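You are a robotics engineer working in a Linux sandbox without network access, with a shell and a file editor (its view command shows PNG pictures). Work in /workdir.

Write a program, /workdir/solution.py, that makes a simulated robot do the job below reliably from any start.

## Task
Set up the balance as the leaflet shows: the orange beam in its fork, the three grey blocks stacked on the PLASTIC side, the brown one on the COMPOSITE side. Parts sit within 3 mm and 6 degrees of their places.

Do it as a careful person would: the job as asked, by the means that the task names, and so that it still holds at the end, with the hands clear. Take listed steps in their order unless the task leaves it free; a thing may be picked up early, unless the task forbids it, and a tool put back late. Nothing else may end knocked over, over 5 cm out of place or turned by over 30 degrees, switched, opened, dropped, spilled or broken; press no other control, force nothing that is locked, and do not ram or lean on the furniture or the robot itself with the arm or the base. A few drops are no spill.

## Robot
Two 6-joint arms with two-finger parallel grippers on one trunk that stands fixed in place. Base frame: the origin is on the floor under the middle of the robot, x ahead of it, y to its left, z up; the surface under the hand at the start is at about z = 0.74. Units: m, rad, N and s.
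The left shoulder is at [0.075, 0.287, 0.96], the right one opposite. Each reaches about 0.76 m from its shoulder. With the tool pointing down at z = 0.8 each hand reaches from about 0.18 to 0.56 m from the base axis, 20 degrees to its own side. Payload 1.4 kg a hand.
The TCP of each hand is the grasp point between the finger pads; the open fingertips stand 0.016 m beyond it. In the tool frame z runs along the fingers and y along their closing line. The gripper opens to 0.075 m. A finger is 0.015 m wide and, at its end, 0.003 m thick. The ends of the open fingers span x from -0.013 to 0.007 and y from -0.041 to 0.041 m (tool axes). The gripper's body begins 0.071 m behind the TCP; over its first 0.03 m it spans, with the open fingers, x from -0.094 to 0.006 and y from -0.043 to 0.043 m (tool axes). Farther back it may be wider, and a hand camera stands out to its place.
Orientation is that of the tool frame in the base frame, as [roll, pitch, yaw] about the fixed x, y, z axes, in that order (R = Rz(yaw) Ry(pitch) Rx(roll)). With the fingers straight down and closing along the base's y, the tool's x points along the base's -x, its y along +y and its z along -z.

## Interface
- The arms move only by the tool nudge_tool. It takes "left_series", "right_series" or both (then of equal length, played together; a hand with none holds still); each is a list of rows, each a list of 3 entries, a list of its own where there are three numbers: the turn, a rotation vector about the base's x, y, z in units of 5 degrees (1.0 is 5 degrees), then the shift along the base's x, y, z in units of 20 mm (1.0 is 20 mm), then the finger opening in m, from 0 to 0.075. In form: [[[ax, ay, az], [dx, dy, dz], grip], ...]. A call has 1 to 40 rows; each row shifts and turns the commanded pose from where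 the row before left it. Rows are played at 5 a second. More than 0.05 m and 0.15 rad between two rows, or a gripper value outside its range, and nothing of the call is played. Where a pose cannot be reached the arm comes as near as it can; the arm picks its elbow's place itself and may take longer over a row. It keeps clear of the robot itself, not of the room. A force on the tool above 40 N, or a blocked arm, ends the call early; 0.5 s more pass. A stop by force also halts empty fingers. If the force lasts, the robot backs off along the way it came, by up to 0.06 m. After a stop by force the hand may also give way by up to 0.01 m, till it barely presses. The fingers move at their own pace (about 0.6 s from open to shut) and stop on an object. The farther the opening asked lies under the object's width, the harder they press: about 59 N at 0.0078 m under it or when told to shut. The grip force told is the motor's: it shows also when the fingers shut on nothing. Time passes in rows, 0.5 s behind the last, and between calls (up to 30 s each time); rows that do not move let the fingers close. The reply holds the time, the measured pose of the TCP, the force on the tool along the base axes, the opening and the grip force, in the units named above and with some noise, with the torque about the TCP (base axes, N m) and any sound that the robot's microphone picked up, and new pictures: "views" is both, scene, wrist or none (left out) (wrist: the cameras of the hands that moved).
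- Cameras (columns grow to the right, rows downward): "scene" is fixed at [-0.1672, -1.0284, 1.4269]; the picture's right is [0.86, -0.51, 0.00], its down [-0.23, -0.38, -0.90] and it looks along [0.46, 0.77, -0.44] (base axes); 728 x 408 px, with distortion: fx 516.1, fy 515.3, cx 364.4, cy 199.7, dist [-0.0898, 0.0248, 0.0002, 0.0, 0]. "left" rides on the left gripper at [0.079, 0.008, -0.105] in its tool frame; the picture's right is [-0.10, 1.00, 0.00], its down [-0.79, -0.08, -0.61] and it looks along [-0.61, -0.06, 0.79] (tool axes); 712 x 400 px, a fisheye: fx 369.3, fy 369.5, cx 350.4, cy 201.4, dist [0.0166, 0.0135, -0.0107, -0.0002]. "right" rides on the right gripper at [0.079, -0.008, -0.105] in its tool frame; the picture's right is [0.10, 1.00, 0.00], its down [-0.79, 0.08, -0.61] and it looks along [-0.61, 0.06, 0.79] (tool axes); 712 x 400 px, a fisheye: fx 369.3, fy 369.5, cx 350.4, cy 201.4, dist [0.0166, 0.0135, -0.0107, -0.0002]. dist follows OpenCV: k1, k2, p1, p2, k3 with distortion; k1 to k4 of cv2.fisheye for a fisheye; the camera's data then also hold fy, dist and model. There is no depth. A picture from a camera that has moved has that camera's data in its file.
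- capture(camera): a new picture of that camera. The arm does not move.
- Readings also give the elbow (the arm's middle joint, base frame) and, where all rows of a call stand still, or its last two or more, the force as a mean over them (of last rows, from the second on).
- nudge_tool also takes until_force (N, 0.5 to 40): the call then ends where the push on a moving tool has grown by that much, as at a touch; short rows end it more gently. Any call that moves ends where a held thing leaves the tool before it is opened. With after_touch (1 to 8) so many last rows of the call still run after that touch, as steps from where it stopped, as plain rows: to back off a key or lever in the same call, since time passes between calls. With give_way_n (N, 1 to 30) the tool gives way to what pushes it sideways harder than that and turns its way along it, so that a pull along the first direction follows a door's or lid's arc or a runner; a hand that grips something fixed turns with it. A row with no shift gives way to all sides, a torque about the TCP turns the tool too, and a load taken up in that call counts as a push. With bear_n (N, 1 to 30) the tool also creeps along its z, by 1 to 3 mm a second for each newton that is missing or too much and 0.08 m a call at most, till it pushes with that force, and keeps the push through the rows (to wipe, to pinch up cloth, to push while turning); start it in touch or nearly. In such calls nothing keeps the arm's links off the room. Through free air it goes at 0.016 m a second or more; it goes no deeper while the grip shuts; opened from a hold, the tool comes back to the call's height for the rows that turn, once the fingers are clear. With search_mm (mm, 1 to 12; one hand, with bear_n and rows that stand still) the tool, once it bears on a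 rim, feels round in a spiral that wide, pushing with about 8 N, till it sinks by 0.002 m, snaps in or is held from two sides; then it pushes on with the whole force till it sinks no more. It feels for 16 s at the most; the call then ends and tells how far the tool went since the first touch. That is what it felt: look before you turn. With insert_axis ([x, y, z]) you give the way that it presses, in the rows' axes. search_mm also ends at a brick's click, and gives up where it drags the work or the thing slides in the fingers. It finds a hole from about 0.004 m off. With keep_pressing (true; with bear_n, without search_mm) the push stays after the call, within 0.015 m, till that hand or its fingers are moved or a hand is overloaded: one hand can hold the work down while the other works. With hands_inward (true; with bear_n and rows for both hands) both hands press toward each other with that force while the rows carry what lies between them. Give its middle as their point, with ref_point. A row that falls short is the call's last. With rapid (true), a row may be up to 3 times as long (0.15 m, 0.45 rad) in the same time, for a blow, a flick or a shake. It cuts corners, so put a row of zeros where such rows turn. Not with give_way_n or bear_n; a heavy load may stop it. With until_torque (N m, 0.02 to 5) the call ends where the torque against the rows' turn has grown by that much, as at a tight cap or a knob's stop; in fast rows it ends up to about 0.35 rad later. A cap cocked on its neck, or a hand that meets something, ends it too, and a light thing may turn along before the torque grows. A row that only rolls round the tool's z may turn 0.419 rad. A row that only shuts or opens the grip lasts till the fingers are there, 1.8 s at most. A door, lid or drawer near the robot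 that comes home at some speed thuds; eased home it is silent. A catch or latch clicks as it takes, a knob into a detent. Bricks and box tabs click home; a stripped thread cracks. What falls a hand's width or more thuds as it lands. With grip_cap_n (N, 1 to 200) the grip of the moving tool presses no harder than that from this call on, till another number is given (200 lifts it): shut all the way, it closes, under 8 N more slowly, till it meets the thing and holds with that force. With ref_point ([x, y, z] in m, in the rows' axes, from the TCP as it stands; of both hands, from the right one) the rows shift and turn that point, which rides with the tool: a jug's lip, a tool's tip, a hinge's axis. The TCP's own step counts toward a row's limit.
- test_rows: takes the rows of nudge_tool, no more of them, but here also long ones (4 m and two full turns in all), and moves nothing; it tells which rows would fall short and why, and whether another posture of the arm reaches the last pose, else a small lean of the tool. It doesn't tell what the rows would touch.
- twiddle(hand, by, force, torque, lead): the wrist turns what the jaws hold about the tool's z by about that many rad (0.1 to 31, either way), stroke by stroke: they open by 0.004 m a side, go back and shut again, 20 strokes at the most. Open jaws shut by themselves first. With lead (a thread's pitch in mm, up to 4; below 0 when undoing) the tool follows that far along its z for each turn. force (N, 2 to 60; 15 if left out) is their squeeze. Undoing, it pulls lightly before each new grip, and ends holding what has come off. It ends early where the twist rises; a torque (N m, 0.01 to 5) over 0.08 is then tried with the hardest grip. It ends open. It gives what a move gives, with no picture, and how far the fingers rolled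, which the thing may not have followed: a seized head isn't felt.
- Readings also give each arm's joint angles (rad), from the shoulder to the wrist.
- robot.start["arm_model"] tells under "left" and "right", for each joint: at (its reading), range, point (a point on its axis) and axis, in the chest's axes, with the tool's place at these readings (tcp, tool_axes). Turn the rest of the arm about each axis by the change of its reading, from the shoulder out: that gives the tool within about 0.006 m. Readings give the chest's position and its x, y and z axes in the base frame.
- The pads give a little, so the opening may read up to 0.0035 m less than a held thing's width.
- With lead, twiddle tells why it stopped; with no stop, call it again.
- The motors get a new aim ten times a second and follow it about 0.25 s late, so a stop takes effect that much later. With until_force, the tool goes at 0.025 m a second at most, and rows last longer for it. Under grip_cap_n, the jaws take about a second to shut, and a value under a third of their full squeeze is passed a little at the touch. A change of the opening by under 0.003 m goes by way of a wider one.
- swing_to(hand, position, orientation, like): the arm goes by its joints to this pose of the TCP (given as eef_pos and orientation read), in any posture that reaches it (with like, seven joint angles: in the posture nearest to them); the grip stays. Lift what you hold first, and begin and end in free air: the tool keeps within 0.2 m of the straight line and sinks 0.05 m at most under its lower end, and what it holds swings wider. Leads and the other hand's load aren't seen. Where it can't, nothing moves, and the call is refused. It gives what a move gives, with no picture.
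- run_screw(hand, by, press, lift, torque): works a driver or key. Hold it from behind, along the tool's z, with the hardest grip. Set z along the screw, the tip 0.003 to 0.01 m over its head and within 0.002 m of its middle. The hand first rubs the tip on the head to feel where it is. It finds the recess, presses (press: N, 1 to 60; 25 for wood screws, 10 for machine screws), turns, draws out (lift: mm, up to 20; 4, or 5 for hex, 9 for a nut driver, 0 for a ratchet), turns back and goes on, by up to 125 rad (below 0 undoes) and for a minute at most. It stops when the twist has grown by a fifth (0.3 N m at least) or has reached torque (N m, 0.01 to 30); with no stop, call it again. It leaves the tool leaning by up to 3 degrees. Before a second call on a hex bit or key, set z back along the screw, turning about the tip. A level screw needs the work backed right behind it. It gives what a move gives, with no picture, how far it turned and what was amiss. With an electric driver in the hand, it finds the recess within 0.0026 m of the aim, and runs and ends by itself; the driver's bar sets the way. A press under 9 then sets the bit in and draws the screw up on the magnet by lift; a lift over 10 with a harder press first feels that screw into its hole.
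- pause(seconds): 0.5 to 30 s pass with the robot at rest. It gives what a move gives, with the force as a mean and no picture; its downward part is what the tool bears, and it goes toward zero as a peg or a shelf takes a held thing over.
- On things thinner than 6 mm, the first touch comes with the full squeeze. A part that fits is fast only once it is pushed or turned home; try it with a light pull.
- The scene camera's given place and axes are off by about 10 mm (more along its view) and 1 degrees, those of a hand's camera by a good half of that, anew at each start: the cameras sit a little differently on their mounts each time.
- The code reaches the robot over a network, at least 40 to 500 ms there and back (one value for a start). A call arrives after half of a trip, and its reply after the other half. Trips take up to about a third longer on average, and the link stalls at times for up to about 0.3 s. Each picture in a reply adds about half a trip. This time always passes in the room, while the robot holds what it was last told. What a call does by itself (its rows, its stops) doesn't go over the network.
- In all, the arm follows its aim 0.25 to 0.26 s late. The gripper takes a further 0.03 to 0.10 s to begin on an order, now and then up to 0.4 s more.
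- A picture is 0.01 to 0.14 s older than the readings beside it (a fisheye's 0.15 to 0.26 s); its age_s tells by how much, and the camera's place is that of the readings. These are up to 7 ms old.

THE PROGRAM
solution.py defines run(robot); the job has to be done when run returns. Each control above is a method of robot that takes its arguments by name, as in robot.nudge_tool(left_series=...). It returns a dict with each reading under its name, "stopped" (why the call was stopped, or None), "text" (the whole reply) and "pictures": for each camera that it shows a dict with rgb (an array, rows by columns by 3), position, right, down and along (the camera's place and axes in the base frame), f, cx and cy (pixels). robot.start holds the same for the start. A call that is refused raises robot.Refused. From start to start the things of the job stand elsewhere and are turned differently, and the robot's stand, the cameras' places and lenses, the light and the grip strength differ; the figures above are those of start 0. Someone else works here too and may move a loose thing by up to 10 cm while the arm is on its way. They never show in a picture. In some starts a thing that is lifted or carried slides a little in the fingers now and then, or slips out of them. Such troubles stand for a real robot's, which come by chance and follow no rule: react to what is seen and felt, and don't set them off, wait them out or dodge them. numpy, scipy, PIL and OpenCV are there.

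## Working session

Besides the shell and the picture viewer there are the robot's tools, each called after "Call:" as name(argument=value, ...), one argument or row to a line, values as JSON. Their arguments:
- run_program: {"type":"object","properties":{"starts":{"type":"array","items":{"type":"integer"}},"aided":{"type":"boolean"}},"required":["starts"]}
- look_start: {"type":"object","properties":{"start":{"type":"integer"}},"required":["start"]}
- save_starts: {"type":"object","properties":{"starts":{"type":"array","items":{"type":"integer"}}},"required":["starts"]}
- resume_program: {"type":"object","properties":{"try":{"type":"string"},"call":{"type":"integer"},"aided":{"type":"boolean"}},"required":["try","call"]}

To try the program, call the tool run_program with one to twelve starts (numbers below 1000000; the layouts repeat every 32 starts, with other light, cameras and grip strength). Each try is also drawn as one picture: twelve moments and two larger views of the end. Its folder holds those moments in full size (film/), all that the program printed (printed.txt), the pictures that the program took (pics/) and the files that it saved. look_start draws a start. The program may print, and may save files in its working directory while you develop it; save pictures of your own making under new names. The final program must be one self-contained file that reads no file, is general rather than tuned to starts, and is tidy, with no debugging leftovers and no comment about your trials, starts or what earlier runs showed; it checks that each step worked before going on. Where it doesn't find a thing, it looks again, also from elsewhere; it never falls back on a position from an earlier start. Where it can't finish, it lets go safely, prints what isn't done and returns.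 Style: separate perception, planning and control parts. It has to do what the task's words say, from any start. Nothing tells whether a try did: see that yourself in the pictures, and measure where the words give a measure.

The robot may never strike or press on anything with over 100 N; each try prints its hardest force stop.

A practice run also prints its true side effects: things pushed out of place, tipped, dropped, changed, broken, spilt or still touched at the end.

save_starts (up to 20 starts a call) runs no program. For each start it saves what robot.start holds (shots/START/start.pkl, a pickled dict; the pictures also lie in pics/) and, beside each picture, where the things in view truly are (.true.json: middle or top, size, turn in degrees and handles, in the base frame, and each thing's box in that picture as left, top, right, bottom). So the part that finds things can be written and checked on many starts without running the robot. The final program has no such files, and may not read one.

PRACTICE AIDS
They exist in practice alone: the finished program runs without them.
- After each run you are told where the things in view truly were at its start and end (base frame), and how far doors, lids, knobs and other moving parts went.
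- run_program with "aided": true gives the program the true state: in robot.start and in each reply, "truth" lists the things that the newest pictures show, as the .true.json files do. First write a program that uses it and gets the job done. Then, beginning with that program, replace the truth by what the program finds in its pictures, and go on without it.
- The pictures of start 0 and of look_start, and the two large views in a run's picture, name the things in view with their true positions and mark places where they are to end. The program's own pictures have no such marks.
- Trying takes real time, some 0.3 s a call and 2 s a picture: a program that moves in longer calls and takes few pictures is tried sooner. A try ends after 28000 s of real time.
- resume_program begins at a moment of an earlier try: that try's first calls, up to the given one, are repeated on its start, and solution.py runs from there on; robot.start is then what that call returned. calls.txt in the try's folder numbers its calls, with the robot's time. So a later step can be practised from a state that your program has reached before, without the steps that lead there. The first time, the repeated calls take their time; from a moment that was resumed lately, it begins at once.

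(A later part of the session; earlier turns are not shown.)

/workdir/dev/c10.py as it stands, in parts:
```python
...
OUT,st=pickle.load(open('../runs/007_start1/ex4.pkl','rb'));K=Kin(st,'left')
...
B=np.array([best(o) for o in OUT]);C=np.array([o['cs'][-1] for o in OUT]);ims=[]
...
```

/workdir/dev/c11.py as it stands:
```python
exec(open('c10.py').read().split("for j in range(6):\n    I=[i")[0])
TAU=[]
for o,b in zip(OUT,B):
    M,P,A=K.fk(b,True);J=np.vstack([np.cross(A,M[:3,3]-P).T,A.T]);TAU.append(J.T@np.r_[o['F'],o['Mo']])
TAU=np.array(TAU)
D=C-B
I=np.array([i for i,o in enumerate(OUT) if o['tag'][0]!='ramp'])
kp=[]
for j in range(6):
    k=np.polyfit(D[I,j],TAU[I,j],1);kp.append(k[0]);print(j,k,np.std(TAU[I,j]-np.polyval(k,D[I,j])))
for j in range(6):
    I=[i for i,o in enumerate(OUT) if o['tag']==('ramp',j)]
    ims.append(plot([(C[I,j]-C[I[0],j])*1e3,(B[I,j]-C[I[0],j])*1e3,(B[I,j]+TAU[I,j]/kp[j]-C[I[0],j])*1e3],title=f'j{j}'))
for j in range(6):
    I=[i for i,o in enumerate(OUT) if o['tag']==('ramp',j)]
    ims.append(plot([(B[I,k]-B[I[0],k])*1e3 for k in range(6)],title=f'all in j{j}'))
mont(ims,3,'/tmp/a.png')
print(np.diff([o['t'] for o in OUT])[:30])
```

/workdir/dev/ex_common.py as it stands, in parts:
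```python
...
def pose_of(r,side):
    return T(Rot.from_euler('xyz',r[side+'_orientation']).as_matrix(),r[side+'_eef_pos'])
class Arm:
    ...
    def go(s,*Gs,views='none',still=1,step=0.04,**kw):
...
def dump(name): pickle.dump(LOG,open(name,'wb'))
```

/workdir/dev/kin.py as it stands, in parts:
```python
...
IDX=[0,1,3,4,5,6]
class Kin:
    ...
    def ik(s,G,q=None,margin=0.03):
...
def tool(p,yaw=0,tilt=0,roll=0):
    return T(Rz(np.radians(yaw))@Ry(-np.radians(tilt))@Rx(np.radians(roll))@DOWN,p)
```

View /tmp/a.png

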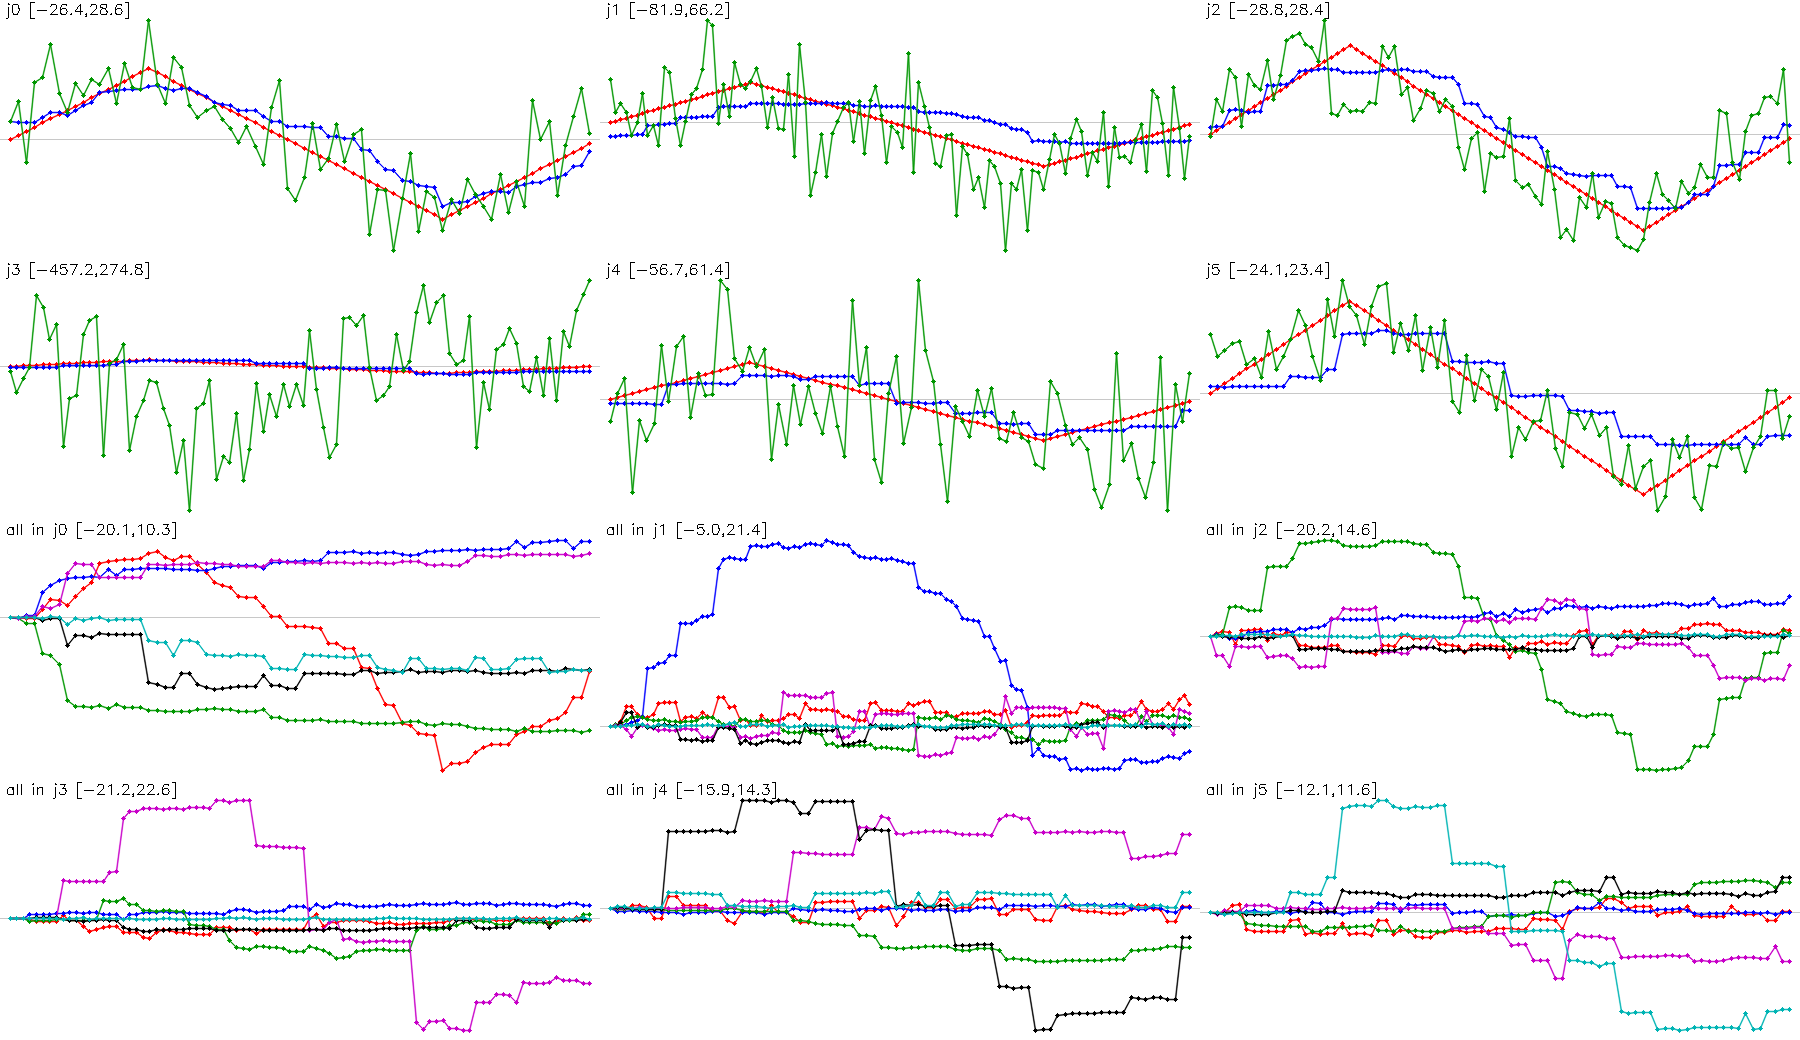

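```bash
cd /workdir/dev; cat > c12.py <<'E'
exec(open('c11.py').read().split("D=C-B")[0])
np.set_printoptions(precision=2,suppress=True,linewidth=200)
W=np.array([np.r_[o['F'],o['Mo']] for o in OUT])
I=np.array([i for i,o in enumerate(OUT) if o['tag'][0]=='wait'])[1:]
print('wait diff wrench',(W[I]-W[I-1]).std(0),'tau',(TAU[I]-TAU[I-1]).std(0))
print('overall',W[I].std(0),TAU[I].std(0))
D=(C-B)*1e3
X=np.c_[D[I],np.ones(len(I))];co=np.linalg.lstsq(X,W[I],rcond=None)[0];print(co.T*1e1,(W[I]-X@co).std(0))
co=np.linalg.lstsq(X,TAU[I],rcond=None)[0];print(co.T*1e3,(TAU[I]-X@co).std(0))
for j in (3,5):
  for i,o in enumerate(OUT):
    if o['tag']==('ramp',j) and i%1==0 and sum(1 for p in OUT[:i] if p['tag']==o['tag'])<50: print(j,D[i].round(0),(B[i]-B[i-1]).round(3)*1e3,W[i],TAU[i])
E
python c12.py
```

```text
[-0.57758758 -0.43202781  1.32149818 -0.89087514  0.09159226  0.31647927] [0.6843307  0.79030611 1.11712007 1.28393751 1.01678111 0.87507113]
wait diff wrench [1.26 0.74 0.62 0.03 0.03 0.03] tau [0.34 0.31 0.44 0.28 0.12 0.04]
overall [2.79 0.92 1.13 0.03 0.03 0.03] [0.31 0.5  0.85 0.6  0.11 0.06]
[[ 0.25 -1.28  2.16  1.3   0.61 -0.54  3.5 ]
 [ 0.74  0.27 -0.67 -0.35 -0.16  0.07 -1.45]
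 [-0.01  0.78  0.8   0.21  0.16 -0.07 -0.36]
 [ 0.01 -0.   -0.   -0.   -0.04  0.03 -0.02]
 [-0.   -0.    0.01 -0.02  0.02 -0.    0.02]
 [ 0.01 -0.   -0.    0.   -0.02 -0.04  0.  ]] [1.38 0.65 0.5  0.02 0.03 0.03]
[[ -39.47    0.49   10.      2.67    3.67    5.47   36.53]
 [  -1.32  -23.07  -62.5   -26.24  -13.53    9.9   -27.05]
 [  -2.58   17.06  -99.57  -52.65  -24.95   20.46 -112.72]
 [  -1.42   21.96  -57.88  -34.22  -15.26   13.47  -80.31]
 [  14.26    1.24   -3.36   -0.8    -4.98    0.3   -16.  ]
 [  -2.71   -1.14    2.76    1.91    0.89   -5.19    7.46]] [0.26 0.3  0.52 0.32 0.09 0.04]
3 [-1.  5. -3.  4.  1. -0.] [-0. -1.  0. -0.  0. -0.] [-0.2   0.3   0.   -0.04 -0.02  0.  ] [-0.13 -0.    0.06  0.03  0.01  0.01]
3 [-1.  5. -3.  5.  1. -0.] [0. 0. 0. 0. 0. 0.] [-0.9   0.9   0.   -0.02 -0.04  0.  ] [-0.35  0.06  0.3   0.2   0.11 -0.03]
3 [-1.  5. -3.  6.  1. -0.] [0. 0. 0. 0. 0. 0.] [-0.2   0.8  -0.2  -0.02 -0.01 -0.03] [-0.34  0.12  0.17  0.09  0.09 -0.05]
3 [-1.  4. -3.  7.  1. -0.] [-0.  1. -0. -0.  0. -0.] [ 0.1  -0.3  -0.2  -0.02  0.02 -0.01] [ 0.15  0.09  0.03 -0.   -0.07  0.02]
3 [-0.  4. -3.  8.  1. -0.] [-0. -0.  0.  0.  0.  0.] [ 2.1  -0.3   1.1  -0.05  0.02  0.02] [-0.08 -0.73 -1.03 -0.57 -0.01  0.06]
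3 [-0.  4. -3.  9.  1. -0.] [ 0.  0.  0.  0. -0.  0.] [ 1.9  -0.2   0.4  -0.07  0.   -0.01] [-0.08 -0.4  -0.75 -0.48 -0.03  0.04]
3 [-0.  4. -3. 10.  1. -0.] [0. 0. 0. 0. 0. 0.] [ 1.2   0.4  -0.4  -0.02 -0.02  0.  ] [-0.32  0.06 -0.23 -0.22  0.09 -0.01]
3 [-0.  4. -3. 10.  1. -0.] [ 0.  0.  0.  0. -0.  0.] [ 1.5   0.    0.2  -0.02  0.01  0.03] [-0.18 -0.24 -0.53 -0.34  0.05  0.04]
3 [-2.  4. -3.  4.  1. -0.] [ 1.  0. -0.  7. -0. -0.] [-3.2   0.2  -0.3  -0.08 -0.07 -0.02] [ 0.24  0.37  1.02  0.65 -0.13  0.02]
3 [-0.  4. -3.  6.  1. -0.] [-1.  0. -0. -0. -0.  0.] [-1.5   0.5   0.7   0.01 -0.02  0.  ] [-0.09 -0.19  0.25  0.26  0.06 -0.03]
3 [-0.  4. -3.  7.  1. -0.] [0. 0. 0. 0. 0. 0.] [-1.    1.2   0.1  -0.04 -0.02 -0.03] [-0.46  0.05  0.34  0.24  0.12 -0.05]
3 [ 1.  4. -3.  8.  1. -1.] [-1. -0. -0.  0. -0.  0.] [ 1.3   0.9   0.1   0.01  0.   -0.01] [-0.56 -0.15 -0.37 -0.24  0.19 -0.05]
3 [ 2.  4. -3.  9.  1. -0.] [-1.  0.  0. -0.  0. -0.] [ 1.2  -1.    0.1  -0.02 -0.03  0.  ] [ 0.37 -0.22 -0.51 -0.35 -0.14  0.06]
3 [ 1.  4. -3. 10.  1. -0.] [ 0. -0.  0.  0. -0.  0.] [ 1.1  -0.5   1.3  -0.02  0.01  0.  ] [ 0.13 -0.73 -0.8  -0.39 -0.05  0.03]
3 [ 1.  4. -7. 11.  1. -0.] [ 0. -0.  4. -0.  0. -0.] [-3.3   0.7  -0.4  -0.09 -0.06  0.  ] [-0.01  0.45  1.13  0.71 -0.05  0.02]
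3 [ 1.  4. -7. 10.  1. -0.] [ 0. -0. -0.  2. -0.  0.] [-0.2  -0.5   0.   -0.01 -0.03  0.02] [ 0.24 -0.02 -0.01 -0.01 -0.08  0.04]
3 [ 1.  4. -7. 11.  1. -1.] [ 0. -0.  0.  0. -0.  0.] [-0.1  -0.8  -0.2  -0.05 -0.03  0.01] [ 0.39  0.05 -0.   -0.04 -0.17  0.07]
3 [ 2.  5. -7.  1.  3. -0.] [-1. -1.  1. 10. -1. -0.] [ 0.3  -0.6   0.6  -0.05  0.03  0.03] [ 0.23 -0.31 -0.32 -0.14 -0.11  0.08]
3 [ 2.  4. -6.  1.  3. -0.] [-0.  1. -1.  1. -0.  0.] [-3.3   0.1  -0.2   0.02 -0.04 -0.01] [ 0.29  0.39  1.07  0.71 -0.07 -0.02]
3 [ 2.  4. -6.  2.  3. -0.] [-0.  0. -0. -0.  0. -0.] [-1.3   0.4  -1.3   0.    0.01  0.03] [-0.1   0.76  0.87  0.44  0.03  0.01]
3 [ 3.  4. -5.  3.  3. -0.] [-1.  0. -1.  1. -0. -0.] [-1.6   0.6   0.3  -0.01 -0.04 -0.02] [-0.11 -0.01  0.4   0.31  0.04 -0.04]
3 [ 3.  4. -5.  4.  3. -0.] [-0. -0.  0.  0.  0. -0.] [-0.8  -0.4  -0.2  -0.04 -0.01 -0.01] [ 0.28  0.15  0.27  0.16 -0.13  0.03]
3 [ 2.  4. -5.  3.  3. -0.] [ 1. -0. -0. -0.  0.  0.] [-0.8   0.1  -0.2  -0.02 -0.02  0.03] [ 0.    0.15  0.3   0.18 -0.01  0.03]
3 [ 1.  4. -5.  2.  3. -0.] [ 1.  0.  0. -0. -0.  0.] [-1.6   0.3   0.    0.01  0.01 -0.04] [ 0.05  0.18  0.53  0.38 -0.02 -0.05]
3 [ 1.  4. -5.  1.  3. -0.] [-0. -0.  0.  0.  0. -0.] [-2.3   0.3  -0.5  -0.05 -0.04  0.01] [ 0.07  0.42  0.86  0.52 -0.05  0.02]
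3 [ 2.  4. -5. -0.  3. -0.] [-0.  0. -0. -0.  0. -0.] [-3.7   0.9  -0.5   0.04 -0.03 -0.01] [-0.06  0.6   1.37  0.88  0.06 -0.07]
3 [ 2.  4. -5. -1.  3. -0.] [-0.  0. -0. -0.  0. -0.] [-2.7   0.3  -0.5  -0.05 -0.01  0.  ] [ 0.12  0.49  1.01  0.63 -0.08  0.01]
3 [ 2.  4. -2. -3.  3. -0.] [-0. -0. -3.  0.  0. -0.] [-5.2   0.2  -0.6   0.   -0.02  0.01] [ 0.4   0.78  1.82  1.18 -0.12 -0.  ]
3 [ 2.  4. -2. -4.  3. -0.] [-0. -0. -0. -0.  0. -0.] [-1.7   0.4   0.    0.02 -0.02  0.01] [-0.04  0.16  0.54  0.38  0.04 -0.02]
3 [ 2.  4. -2. -5.  3. -0.] [0. 0. 0. 0. 0. 0.] [-1.2   0.8  -0.5  -0.02 -0.01 -0.01] [-0.26  0.36  0.58  0.34  0.07 -0.03]
3 [ 2.  4. -2. -5.  3. -0.] [-0.  0. -0. -0.  0. -0.] [-0.9  -0.3   0.   -0.02 -0.02  0.02] [ 0.21  0.06  0.24  0.16 -0.08  0.04]
3 [ 1.  4. -1. -8.  3. -0.] [ 1. -0. -1.  1. -0.  0.] [-4.    0.4  -0.9  -0.02 -0.03  0.02] [ 0.18  0.79  1.54  0.95 -0.07  0.01]
3 [ 1.  4. -1. -9.  3. -0.] [ 0. -0. -0. -0.  0. -0.] [-3.2   1.3  -0.2  -0.01 -0.02  0.  ] [-0.31  0.42  1.14  0.76  0.11 -0.05]
3 [ 1.  4.  1. -9.  3. -1.] [-0.  1. -2. -0.  0.  0.] [-3.9   0.2   0.4  -0.01 -0.01 -0.01] [ 0.3   0.18  1.09  0.81 -0.09 -0.01]
3 [  1.   3.   2. -11.   3.  -1.] [-0.  0. -1.  1.  0. -0.] [-2.    1.5   0.9   0.02 -0.01  0.  ] [-0.53 -0.21  0.43  0.42  0.21 -0.08]
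3 [  1.   4.   2. -12.   3.  -1.] [ 0. -0. -0. -0. -0.  0.] [-4.3   0.8  -0.1  -0.01 -0.03  0.01] [ 0.03  0.45  1.4   0.96  0.   -0.02]
3 [  1.   4.   2. -13.   3.  -1.] [-0. -0. -0. -0.  0. -0.] [-3.1   2.    0.4  -0.02 -0.03 -0.05] [-0.62  0.12  0.94  0.71  0.2  -0.12]
3 [ 2.  4.  2. -5.  3. -0.] [-1. -0.  0. -9.  0. -0.] [-1.   -0.2   0.6   0.01  0.01  0.  ] [ 0.2  -0.18  0.11  0.16 -0.05  0.  ]
3 [ 1.  4.  2. -6.  3. -0.] [ 1.  0.  0. -0. -0.  0.] [-2.3  -0.3  -0.4  -0.01  0.02 -0.02] [ 0.4   0.42  0.84  0.54 -0.15  0.  ]
3 [ 1.  4.  2. -7.  3. -0.] [-0.  0. -0. -0.  0. -0.] [-1.2   0.3   0.8   0.04  0.04 -0.02] [-0.01 -0.21  0.18  0.25  0.03 -0.05]
3 [ 1.  4.  2. -8.  3. -0.] [0. 0. 0. 0. 0. 0.] [-2.    0.6   0.5  -0.01  0.01  0.01] [-0.1  -0.03  0.5   0.42  0.04 -0.01]
3 [ 1.  4.  2. -9.  3. -0.] [ 0.  0. -0. -0. -0. -0.] [-0.7   0.2   0.1   0.    0.02 -0.04] [ 0.01  0.04  0.22  0.17 -0.01 -0.04]
3 [  1.   3.   3. -10.   3.  -0.] [ 0.  1. -1.  0.  0. -0.] [-1.4  -0.2   0.    0.03  0.04 -0.03] [ 0.27  0.18  0.47  0.34 -0.08 -0.03]
3 [  1.   3.   3. -11.   3.  -0.] [0. 0. 0. 0. 0. 0.] [-0.4   1.1   0.1  -0.01  0.04  0.02] [-0.52  0.05  0.21  0.17  0.16 -0.03]
3 [  1.   3.   3. -12.   3.  -0.] [-0.  0.  0. -0. -0.  0.] [-1.4   0.6   0.6  -0.01  0.06 -0.01] [-0.14 -0.08  0.33  0.33  0.04 -0.03]
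3 [-1.  3.  2.  3.  3. -0.] [  2.  -1.   1. -16.   0.   0.] [ 1.1  -0.2   1.1   0.02  0.06  0.  ] [-0.01 -0.58 -0.66 -0.3   0.02 -0.  ]
3 [-2.  2.  2.  2.  3. -1.] [ 1.  1. -0.  0.  0.  0.] [-1.    0.1   0.1  -0.04 -0.03 -0.05] [ 0.1   0.01  0.24  0.17 -0.07 -0.02]
3 [ 1.  3.  3.  1.  3. -0.] [-2. -1. -0.  0. -0. -0.] [-2.3   0.3   0.   -0.05 -0.03  0.  ] [ 0.08  0.18  0.69  0.47 -0.06  0.02]
3 [-0.  3.  3. -2.  3. -0.] [ 1.  0. -1.  1.  0.  0.] [-2.7   1.4  -1.    0.   -0.04  0.03] [-0.45  0.73  1.23  0.72  0.16 -0.04]
3 [-0.  2.  4. -3.  3. -0.] [-0.  1. -1.  1.  0. -0.] [-3.    0.7   0.2  -0.05 -0.04  0.03] [-0.07  0.15  0.86  0.61  0.01  0.02]
5 [-1.  2. -2. -2.  5. -1.] [0. 0. 0. 0. 0. 0.] [-1.1   1.5   0.2  -0.05 -0.03 -0.04] [-0.58  0.01  0.34  0.25  0.16 -0.07]
5 [-1.  2. -2. -2.  5. -0.] [-0. -0. -0. -0. -0. -0.] [-1.4   0.5  -1.   -0.04  0.   -0.05] [-0.05  0.62  0.79  0.42 -0.03 -0.04]
5 [-1.  2. -2. -2.  5.  1.] [ 0. -0.  0.  0.  0. -0.] [-1.4   0.6   0.   -0.03 -0.04 -0.05] [-0.1   0.1   0.43  0.29  0.01 -0.05]
5 [-2.  2. -2. -2.  5.  2.] [ 1.  0. -0. -0.  0.  0.] [-3.5   1.1  -1.   -0.01 -0.04 -0.02] [-0.16  0.8   1.46  0.87  0.05 -0.06]
5 [-2.  2. -2. -2.  5.  3.] [ 0. -0. -0. -0. -0.  0.] [-3.1   0.8  -0.6  -0.04 -0.01 -0.06] [-0.02  0.59  1.2   0.75 -0.04 -0.06]
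5 [ 1.  2. -1. -3.  5.  4.] [-3.  0. -1.  1. -0.  0.] [-2.5   0.5   0.7   0.   -0.03 -0.01] [ 0.02 -0.11  0.55  0.47  0.01 -0.03]
5 [ 1.  2. -1. -3.  5.  5.] [-0.  0. -0. -0.  0. -0.] [-1.3   0.5  -0.2   0.   -0.02 -0.02] [-0.09  0.21  0.49  0.31  0.03 -0.04]
5 [ 1.  2. -1. -3.  5.  6.] [ 0. -0. -0.  0.  0. -0.] [-0.5   0.   -0.7  -0.05 -0.01 -0.05] [ 0.1   0.36  0.37  0.16 -0.09 -0.01]
5 [ 1.  2. -1. -3.  5.  7.] [0. 0. 0. 0. 0. 0.] [-1.6   0.2   0.4   0.03 -0.02 -0.06] [ 0.12 -0.04  0.37  0.3  -0.02 -0.08]
5 [ 1.  2. -0. -2.  5.  8.] [ 0.  0. -0. -0.  0. -0.] [-0.3   0.8  -0.1  -0.02 -0.01  0.  ] [-0.36  0.08  0.17  0.1   0.11 -0.02]
5 [ 1.  2. -0. -2.  5.  9.] [0. 0. 0. 0. 0. 0.] [-1.    1.   -0.3  -0.02 -0.01 -0.01] [-0.38  0.25  0.47  0.28  0.11 -0.04]
5 [-0.  2. -0. -3.  4.  8.] [ 1. -0. -0.  0.  0.  2.] [-0.4   0.1   0.6   0.01  0.01 -0.05] [ 0.04 -0.23 -0.06  0.04 -0.01 -0.05]
5 [-0.  2. -0. -2.  5.  9.] [ 0.  0.  0. -0. -0.  0.] [-0.2   0.6   0.1   0.01  0.02 -0.07] [-0.2   0.01  0.09  0.09  0.06 -0.09]
5 [ 1.  2. -0. -2.  5. 10.] [-2.  0. -0. -0. -0. -0.] [-0.7   1.1  -0.4   0.01  0.02 -0.02] [-0.45  0.31  0.45  0.27  0.15 -0.07]
5 [ 1.  1.  0. -2.  5. 11.] [ 0.  1. -1. -0. -0.  0.] [-0.6  -0.2   0.3  -0.02  0.03 -0.06] [ 0.22 -0.07  0.1   0.12 -0.1  -0.03]
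5 [ 1.  1.  0. -2.  5. 12.] [-0. -0.  0.  0.  0. -0.] [-0.6  -0.5   0.   -0.04  0.   -0.05] [ 0.35  0.04  0.14  0.1  -0.16  0.  ]
5 [ 1.  2. -0. -2.  5. 11.] [ 0. -1.  0.  0.  0.  2.] [-0.9   0.9  -0.5   0.01  0.05 -0.06] [-0.29  0.4   0.56  0.34  0.08 -0.09]
5 [ 1.  2. -0. -2.  5. 12.] [0. 0. 0. 0. 0. 0.] [-2.1   0.5  -1.1   0.01 -0.04 -0.02] [-0.01  0.71  1.02  0.55  0.01 -0.04]
5 [ 0.  2. -0. -3.  2.  6.] [ 1. -0. -0.  0.  2.  7.] [ 1.8   0.    0.3   0.03  0.01 -0.07] [-0.11 -0.3  -0.64 -0.4   0.04 -0.07]
5 [ 1.  2. -0. -2.  3.  7.] [-1.  0.  0. -0. -0.  0.] [ 1.2   0.2   0.5   0.02  0.01 -0.02] [-0.2  -0.34 -0.51 -0.29  0.08 -0.04]
5 [ 1.  2. -0. -2.  3.  6.] [ 0.  0.  0.  0. -0.  0.] [ 0.7   0.2   0.4  -0.03 -0.01 -0.04] [-0.13 -0.27 -0.35 -0.2   0.01 -0.02]
5 [ 1.  2. -0. -2.  3.  5.] [0. 0. 0. 0. 0. 0.] [ 0.8  -0.6   0.9   0.02  0.05  0.  ] [ 0.21 -0.47 -0.54 -0.24 -0.06  0.02]
5 [ 1.  2. -0. -3.  3.  4.] [-0. -0.  0.  0.  0. -0.] [ 1.1  -0.3   0.7   0.03  0.02 -0.04] [ 0.08 -0.42 -0.57 -0.3  -0.01 -0.04]
5 [-0.  1.  0. -2.  3.  2.] [ 2.  1. -1. -0. -0.  1.] [-2.   -0.1   0.    0.01  0.   -0.07] [ 0.32  0.19  0.62  0.43 -0.11 -0.06]
5 [-0.  1.  0. -2.  3.  1.] [0. 0. 0. 0. 0. 0.] [-1.4   1.    0.6  -0.01  0.03 -0.03] [-0.32 -0.1   0.34  0.32  0.1  -0.06]
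5 [ 1.  1.  0. -2.  3.  1.] [-1. -0. -0.  0. -0. -1.] [ 0.   -1.3  -0.3   0.01  0.02 -0.03] [ 0.67  0.14  0.03 -0.01 -0.23  0.03]
5 [ 1.  2. -0. -2.  3. -0.] [ 0. -1.  0. -0. -0. -0.] [ 0.3   0.2  -0.6   0.01  0.    0.  ] [-0.13  0.27  0.12  0.01  0.04 -0.01]
5 [ 1.  1.  0. -2.  3. -1.] [ 0.  1. -1.  0.  0. -0.] [ 0.1 -0.5 -0.2  0.   0.   0. ] [ 0.23  0.07 -0.   -0.03 -0.08  0.02]
5 [ 2.  1.  0. -3.  3. -2.] [-1. -0.  0.  0.  0.  0.] [-1.8   0.6  -0.3   0.01  0.01  0.01] [-0.12  0.34  0.71  0.46  0.05 -0.02]
5 [ 2.  1.  0. -2.  3. -3.] [-0.  0. -0. -0.  0. -0.] [-1.3  -0.1  -0.2  -0.08 -0.01  0.  ] [ 0.18  0.19  0.44  0.27 -0.12  0.05]
5 [ 2.  1.  0. -2.  3. -4.] [0. 0. 0. 0. 0. 0.] [-0.6   0.    0.    0.    0.01 -0.01] [ 0.07  0.07  0.2   0.14 -0.03 -0.01]
5 [ 1.  1.  0. -2.  3. -5.] [ 0. -0.  0.  0. -0.  0.] [-0.8  -0.2  -0.5  -0.01 -0.04  0.04] [ 0.14  0.27  0.36  0.17 -0.04  0.05]
5 [ 1.  1.  0. -2.  3. -6.] [0. 0. 0. 0. 0. 0.] [ 0.5  -0.5  -0.6   0.01  0.03 -0.04] [ 0.23  0.26  0.04 -0.04 -0.09 -0.02]
5 [ 1.  2. -0. -0.  3. -1.] [ 0. -1.  0. -2. -0. -6.] [ 1.6  -0.7   0.1  -0.01  0.02  0.02] [ 0.16 -0.2  -0.56 -0.37 -0.06  0.05]
5 [ 1.  2. -0. -0.  3. -2.] [-0.  0.  0. -0. -0.  0.] [ 1.2  -1.4   0.5   0.03 -0.01  0.03] [ 0.54 -0.39 -0.64 -0.38 -0.14  0.07]
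5 [ 1.  2. -0. -0.  3. -3.] [-0. -0.  0.  0.  0. -0.] [ 1.9  -0.5  -0.2   0.04  0.   -0.01] [ 0.06 -0.09 -0.55 -0.41  0.   -0.01]
5 [ 1.  2. -0. -0.  3. -4.] [ 0.  0.  0.  0. -0.  0.] [ 1.7  -1.    0.5   0.    0.01  0.01] [ 0.31 -0.42 -0.76 -0.46 -0.1   0.05]
5 [ 1.  2. -0. -0.  3. -5.] [0. 0. 0. 0. 0. 0.] [ 1.8  -0.1   0.4   0.02  0.    0.02] [-0.15 -0.36 -0.7  -0.43  0.07  0.01]
5 [ 1.  2. -1.  0.  3. -6.] [ 0. -1.  1. -1. -0.  0.] [ 1.6  -1.1   0.5  -0.02  0.   -0.05] [ 0.43 -0.42 -0.75 -0.46 -0.17  0.02]
5 [ 1.  2. -2.  0.  3. -7.] [ 0.  0.  0.  0. -0. -0.] [ 0.3  -1.1   0.   -0.01  0.01  0.01] [ 0.5  -0.05 -0.16 -0.11 -0.17  0.06]
5 [ 1.  2. -2.  0.  3. -8.] [0. 0. 0. 0. 0. 0.] [-0.5  -0.5   0.2  -0.04  0.02 -0.04] [ 0.34 -0.05  0.06  0.07 -0.15  0.01]
5 [ 1.  2. -1.  1.  3. -2.] [-0.  0. -0. -1.  0. -7.] [ 0.7  -1.1  -0.2  -0.03  0.04  0.02] [ 0.45  0.04 -0.2  -0.15 -0.18  0.08]
5 [ 1.  2. -1.  1.  3. -3.] [-0. -0.  0.  0.  0. -0.] [ 2.1  -0.4   0.   -0.03  0.05  0.01] [-0.02 -0.17 -0.64 -0.43 -0.03  0.04]
5 [ 1.  2. -1.  1.  3. -4.] [0. 0. 0. 0. 0. 0.] [ 1.9  -0.6   1.5   0.    0.05  0.04] [ 0.06 -0.87 -1.08 -0.54 -0.01  0.06]
5 [-0.  2. -2.  3.  3. -6.] [ 1.  0.  0. -2.  0.  0.] [ 2.3  -0.5   0.1   0.02  0.09  0.03] [-0.02 -0.19 -0.69 -0.44  0.01  0.04]
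5 [-0.  2. -2.  3.  3. -6.] [-0.  0.  0. -0.  0. -0.] [ 2.6   0.2   1.   -0.03  0.05  0.03] [-0.39 -0.69 -1.08 -0.61  0.11  0.03]
5 [-0.  2. -2.  3.  3. -7.] [0. 0. 0. 0. 0. 0.] [1.2  0.1  0.3  0.02 0.06 0.01] [-0.18 -0.2  -0.4  -0.22  0.07 -0.01]
5 [-0.  2. -5.  5.  3. -8.] [-0. -0.  3. -2.  0. -0.] [ 2.6  -0.3   0.8  -0.06  0.06  0.03] [-0.14 -0.6  -1.05 -0.61 -0.    0.07]
5 [ 1.  2. -5.  5.  3. -9.] [-1.  0.  0.  0. -0. -0.] [ 0.2  -1.1   0.6  -0.01  0.03  0.05] [ 0.47 -0.31 -0.31 -0.13 -0.15  0.1 ]
5 [-1.  2. -5.  1.  3. -7.] [ 2.  0. -0.  4.  0. -3.] [-1.4   0.4   0.3  -0.02 -0.05  0.01] [-0.06 -0.05  0.31  0.24  0.02  0.  ]
```

```bash
cd /workdir/dev; cat > ex5.py <<'E'
def run(robot):
    np.set_printoptions(precision=1,suppress=True,linewidth=200)
    L=Arm(robot,'left');K=L.K;OUT=[]
    L.go(tool([0.40,0.2,0.92],0,35))
    G=tool([0.55,0.2,0.86],0,35);L.go(G)
    row=lambda z,g=0.075:[[0,0,0],[0,0,z/20],g]
    tests=[('zero',lambda s:[row(0)],{}),('tiny',lambda s:[row(s*0.002)],{}),('zero',lambda s:[row(0)],{}),('0.1',lambda s:[row(s*0.1)],{}),('0.5',lambda s:[row(s*0.5)],{}),
      ('tiny6',lambda s:[row(s*0.02)]*6,{}),('until',lambda s:[row(s*0.1)],dict(until_force=30)),('give',lambda s:[row(s*0.1)],dict(give_way_n=30)),('grip',lambda s:[row(0,0.07+0.003*s)],{}),('rapid',lambda s:[row(s*0.1)],dict(rapid=True))]
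    for name,f,kw in tests:
        P=[]
        for k in range(14):
            r=robot.nudge_tool(left_series=f((-1)**k),views='none',**kw)
            M=pose_of(r,'left');P.append(np.r_[(M[:3,3]-G[:3,3])*1e3,np.array(r['left_joint angles'])[IDX]*1e3-K.ik(G)[0]*1e3,r['left_wrist_force']]);OUT.append(dict(r,name=name))
        print(name,r['time_s'],'rms step',np.diff(P,axis=0).std(0),'last',P[-1])
    L.go(tool([0.40,0.2,0.92],0,35))
    pickle.dump((OUT,{k:v for k,v in robot.start.items() if k!='pictures'}),open('ex5.pkl','wb'))
E
cat kin.py ex_common.py ex5.py > ../solution.py
```

```text
(no output)
```

Call:
run_program(
  starts=[1],
  aided=true,
)

```text
start 1: the program ran to its end; ended at 158 s after 143 calls; force stops 0; side effects: none; picture: runs/008_start1/film.png
truly, at the start (base frame, m): orange beam middle [0.681, 0.388, 0.781], turned -50.0 degrees; plastic block middle [0.493, -0.167, 0.75], turned 158.0 degrees; plastic block middle [0.557, -0.442, 0.75], turned -75.0 degrees; plastic block middle [0.489, -0.059, 0.75], turned 70.0 degrees; composite block middle [0.497, -0.286, 0.75], turned -127.0 degrees; balance stand middle [0.627, 0.04, 0.796], turned -90.0 degrees; balance leaflet middle [0.736, -0.348, 0.873], turned -89.0 degrees
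truly, at the end (base frame, m): orange beam middle [0.681, 0.388, 0.781], turned -50.0 degrees; plastic block middle [0.493, -0.167, 0.75], turned 158.0 degrees; plastic block middle [0.557, -0.442, 0.75], turned -75.0 degrees; plastic block middle [0.489, -0.059, 0.75], turned 70.0 degrees; composite block middle [0.497, -0.286, 0.75], turned -127.0 degrees; balance stand middle [0.627, 0.04, 0.796], turned -90.0 degrees; balance leaflet middle [0.736, -0.348, 0.873], turned -89.0 degrees
left t 2.1 err mm [ 1.1  3.  -1.9] deg [0.3 0.5 0.2] F [1.6, -1.1, 1.2] w 0.0748 None
left t 4.0 err mm [-3.2 -1.6  4.7] deg [-0.1 -0.7  0.3] F [-8.6, 1.8, 0.0] w 0.0748 None
zero 17.6 rms step [0.  0.  0.  0.5 0.5 0.6 0.5 0.  0.3 1.1 0.5 0.9] last [ -2.6  -1.2   4.4   4.3 -20.7  19.6  -8.9   6.1   6.   -4.3   0.1   0.4]
tiny 31.4 rms step [0.1 0.1 0.  0.  0.3 0.5 0.  0.  0.  0.5 0.7 0.9] last [ -2.   -0.8   4.5   4.3 -19.7  17.6  -8.9   6.1   6.   -3.2   0.1   0.3]
zero 44.9 rms step [0.  0.  0.  0.  0.  0.5 0.  0.  0.  0.9 0.5 0.9] last [ -1.6  -0.7   4.5   4.3 -19.7  15.6  -8.9   6.1   6.   -3.7   0.9   0. ]
0.1 58.4 rms step [0.3 0.2 0.2 0.5 1.  1.5 0.8 0.9 0.5 1.4 1.  0.6] last [  0.   -0.2   4.4   2.3 -10.7   1.6   1.1   4.1   4.   -4.    0.7  -0.1]
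0.5 71.9 rms step [0.  0.2 0.1 0.4 0.  0.  0.  0.  0.  1.4 0.4 0.5] last [  0.    0.2   4.2   2.3 -10.7   1.6   1.1   4.1   4.   -2.8   0.1   0.4]
tiny6 99.5 rms step [0.  0.  0.  0.3 0.5 0.3 0.  0.  0.5 0.6 0.6 0.6] last [ 0.2  0.2  3.8  1.3 -8.7  0.6  1.1  4.1  2.  -3.  -0.1 -0.4]
until 113.2 rms step [0.1 0.2 0.1 0.  0.9 0.  0.  0.8 0.  1.  0.7 0.6] last [ 0.3  0.5  3.3  1.3 -6.7  0.6  1.1  2.1  2.  -0.2  1.   0.8]
give 126.9 rms step [0.  0.  0.  0.  0.  0.  0.  0.  0.  0.7 0.7 0.4] last [ 0.3  0.7  3.1 -0.7 -6.7  0.6  1.1  2.1  2.  -1.7  0.3 -0.1]
grip 142.7 rms step [0.  0.3 0.1 0.7 0.3 0.  0.  1.1 0.  1.4 0.8 0.6] last [ 0.2 -0.6  2.9  1.3 -5.7  0.6  1.1  1.1  2.  -1.6  0.1 -0.1]
rapid 156.3 rms step [0.1 0.3 0.1 1.1 0.4 0.  0.  0.  0.  1.1 0.8 0.6] last [ 0.3  0.   2.6  1.3 -5.7  0.6  1.1  1.1  2.  -2.1  0.9  0.8]
left t 158.3 err mm [ 3.3  2.3 -0.1] deg [-0.4 -0.1 -0.4] F [4.7, -0.7, 0.1] w 0.0749 None
```

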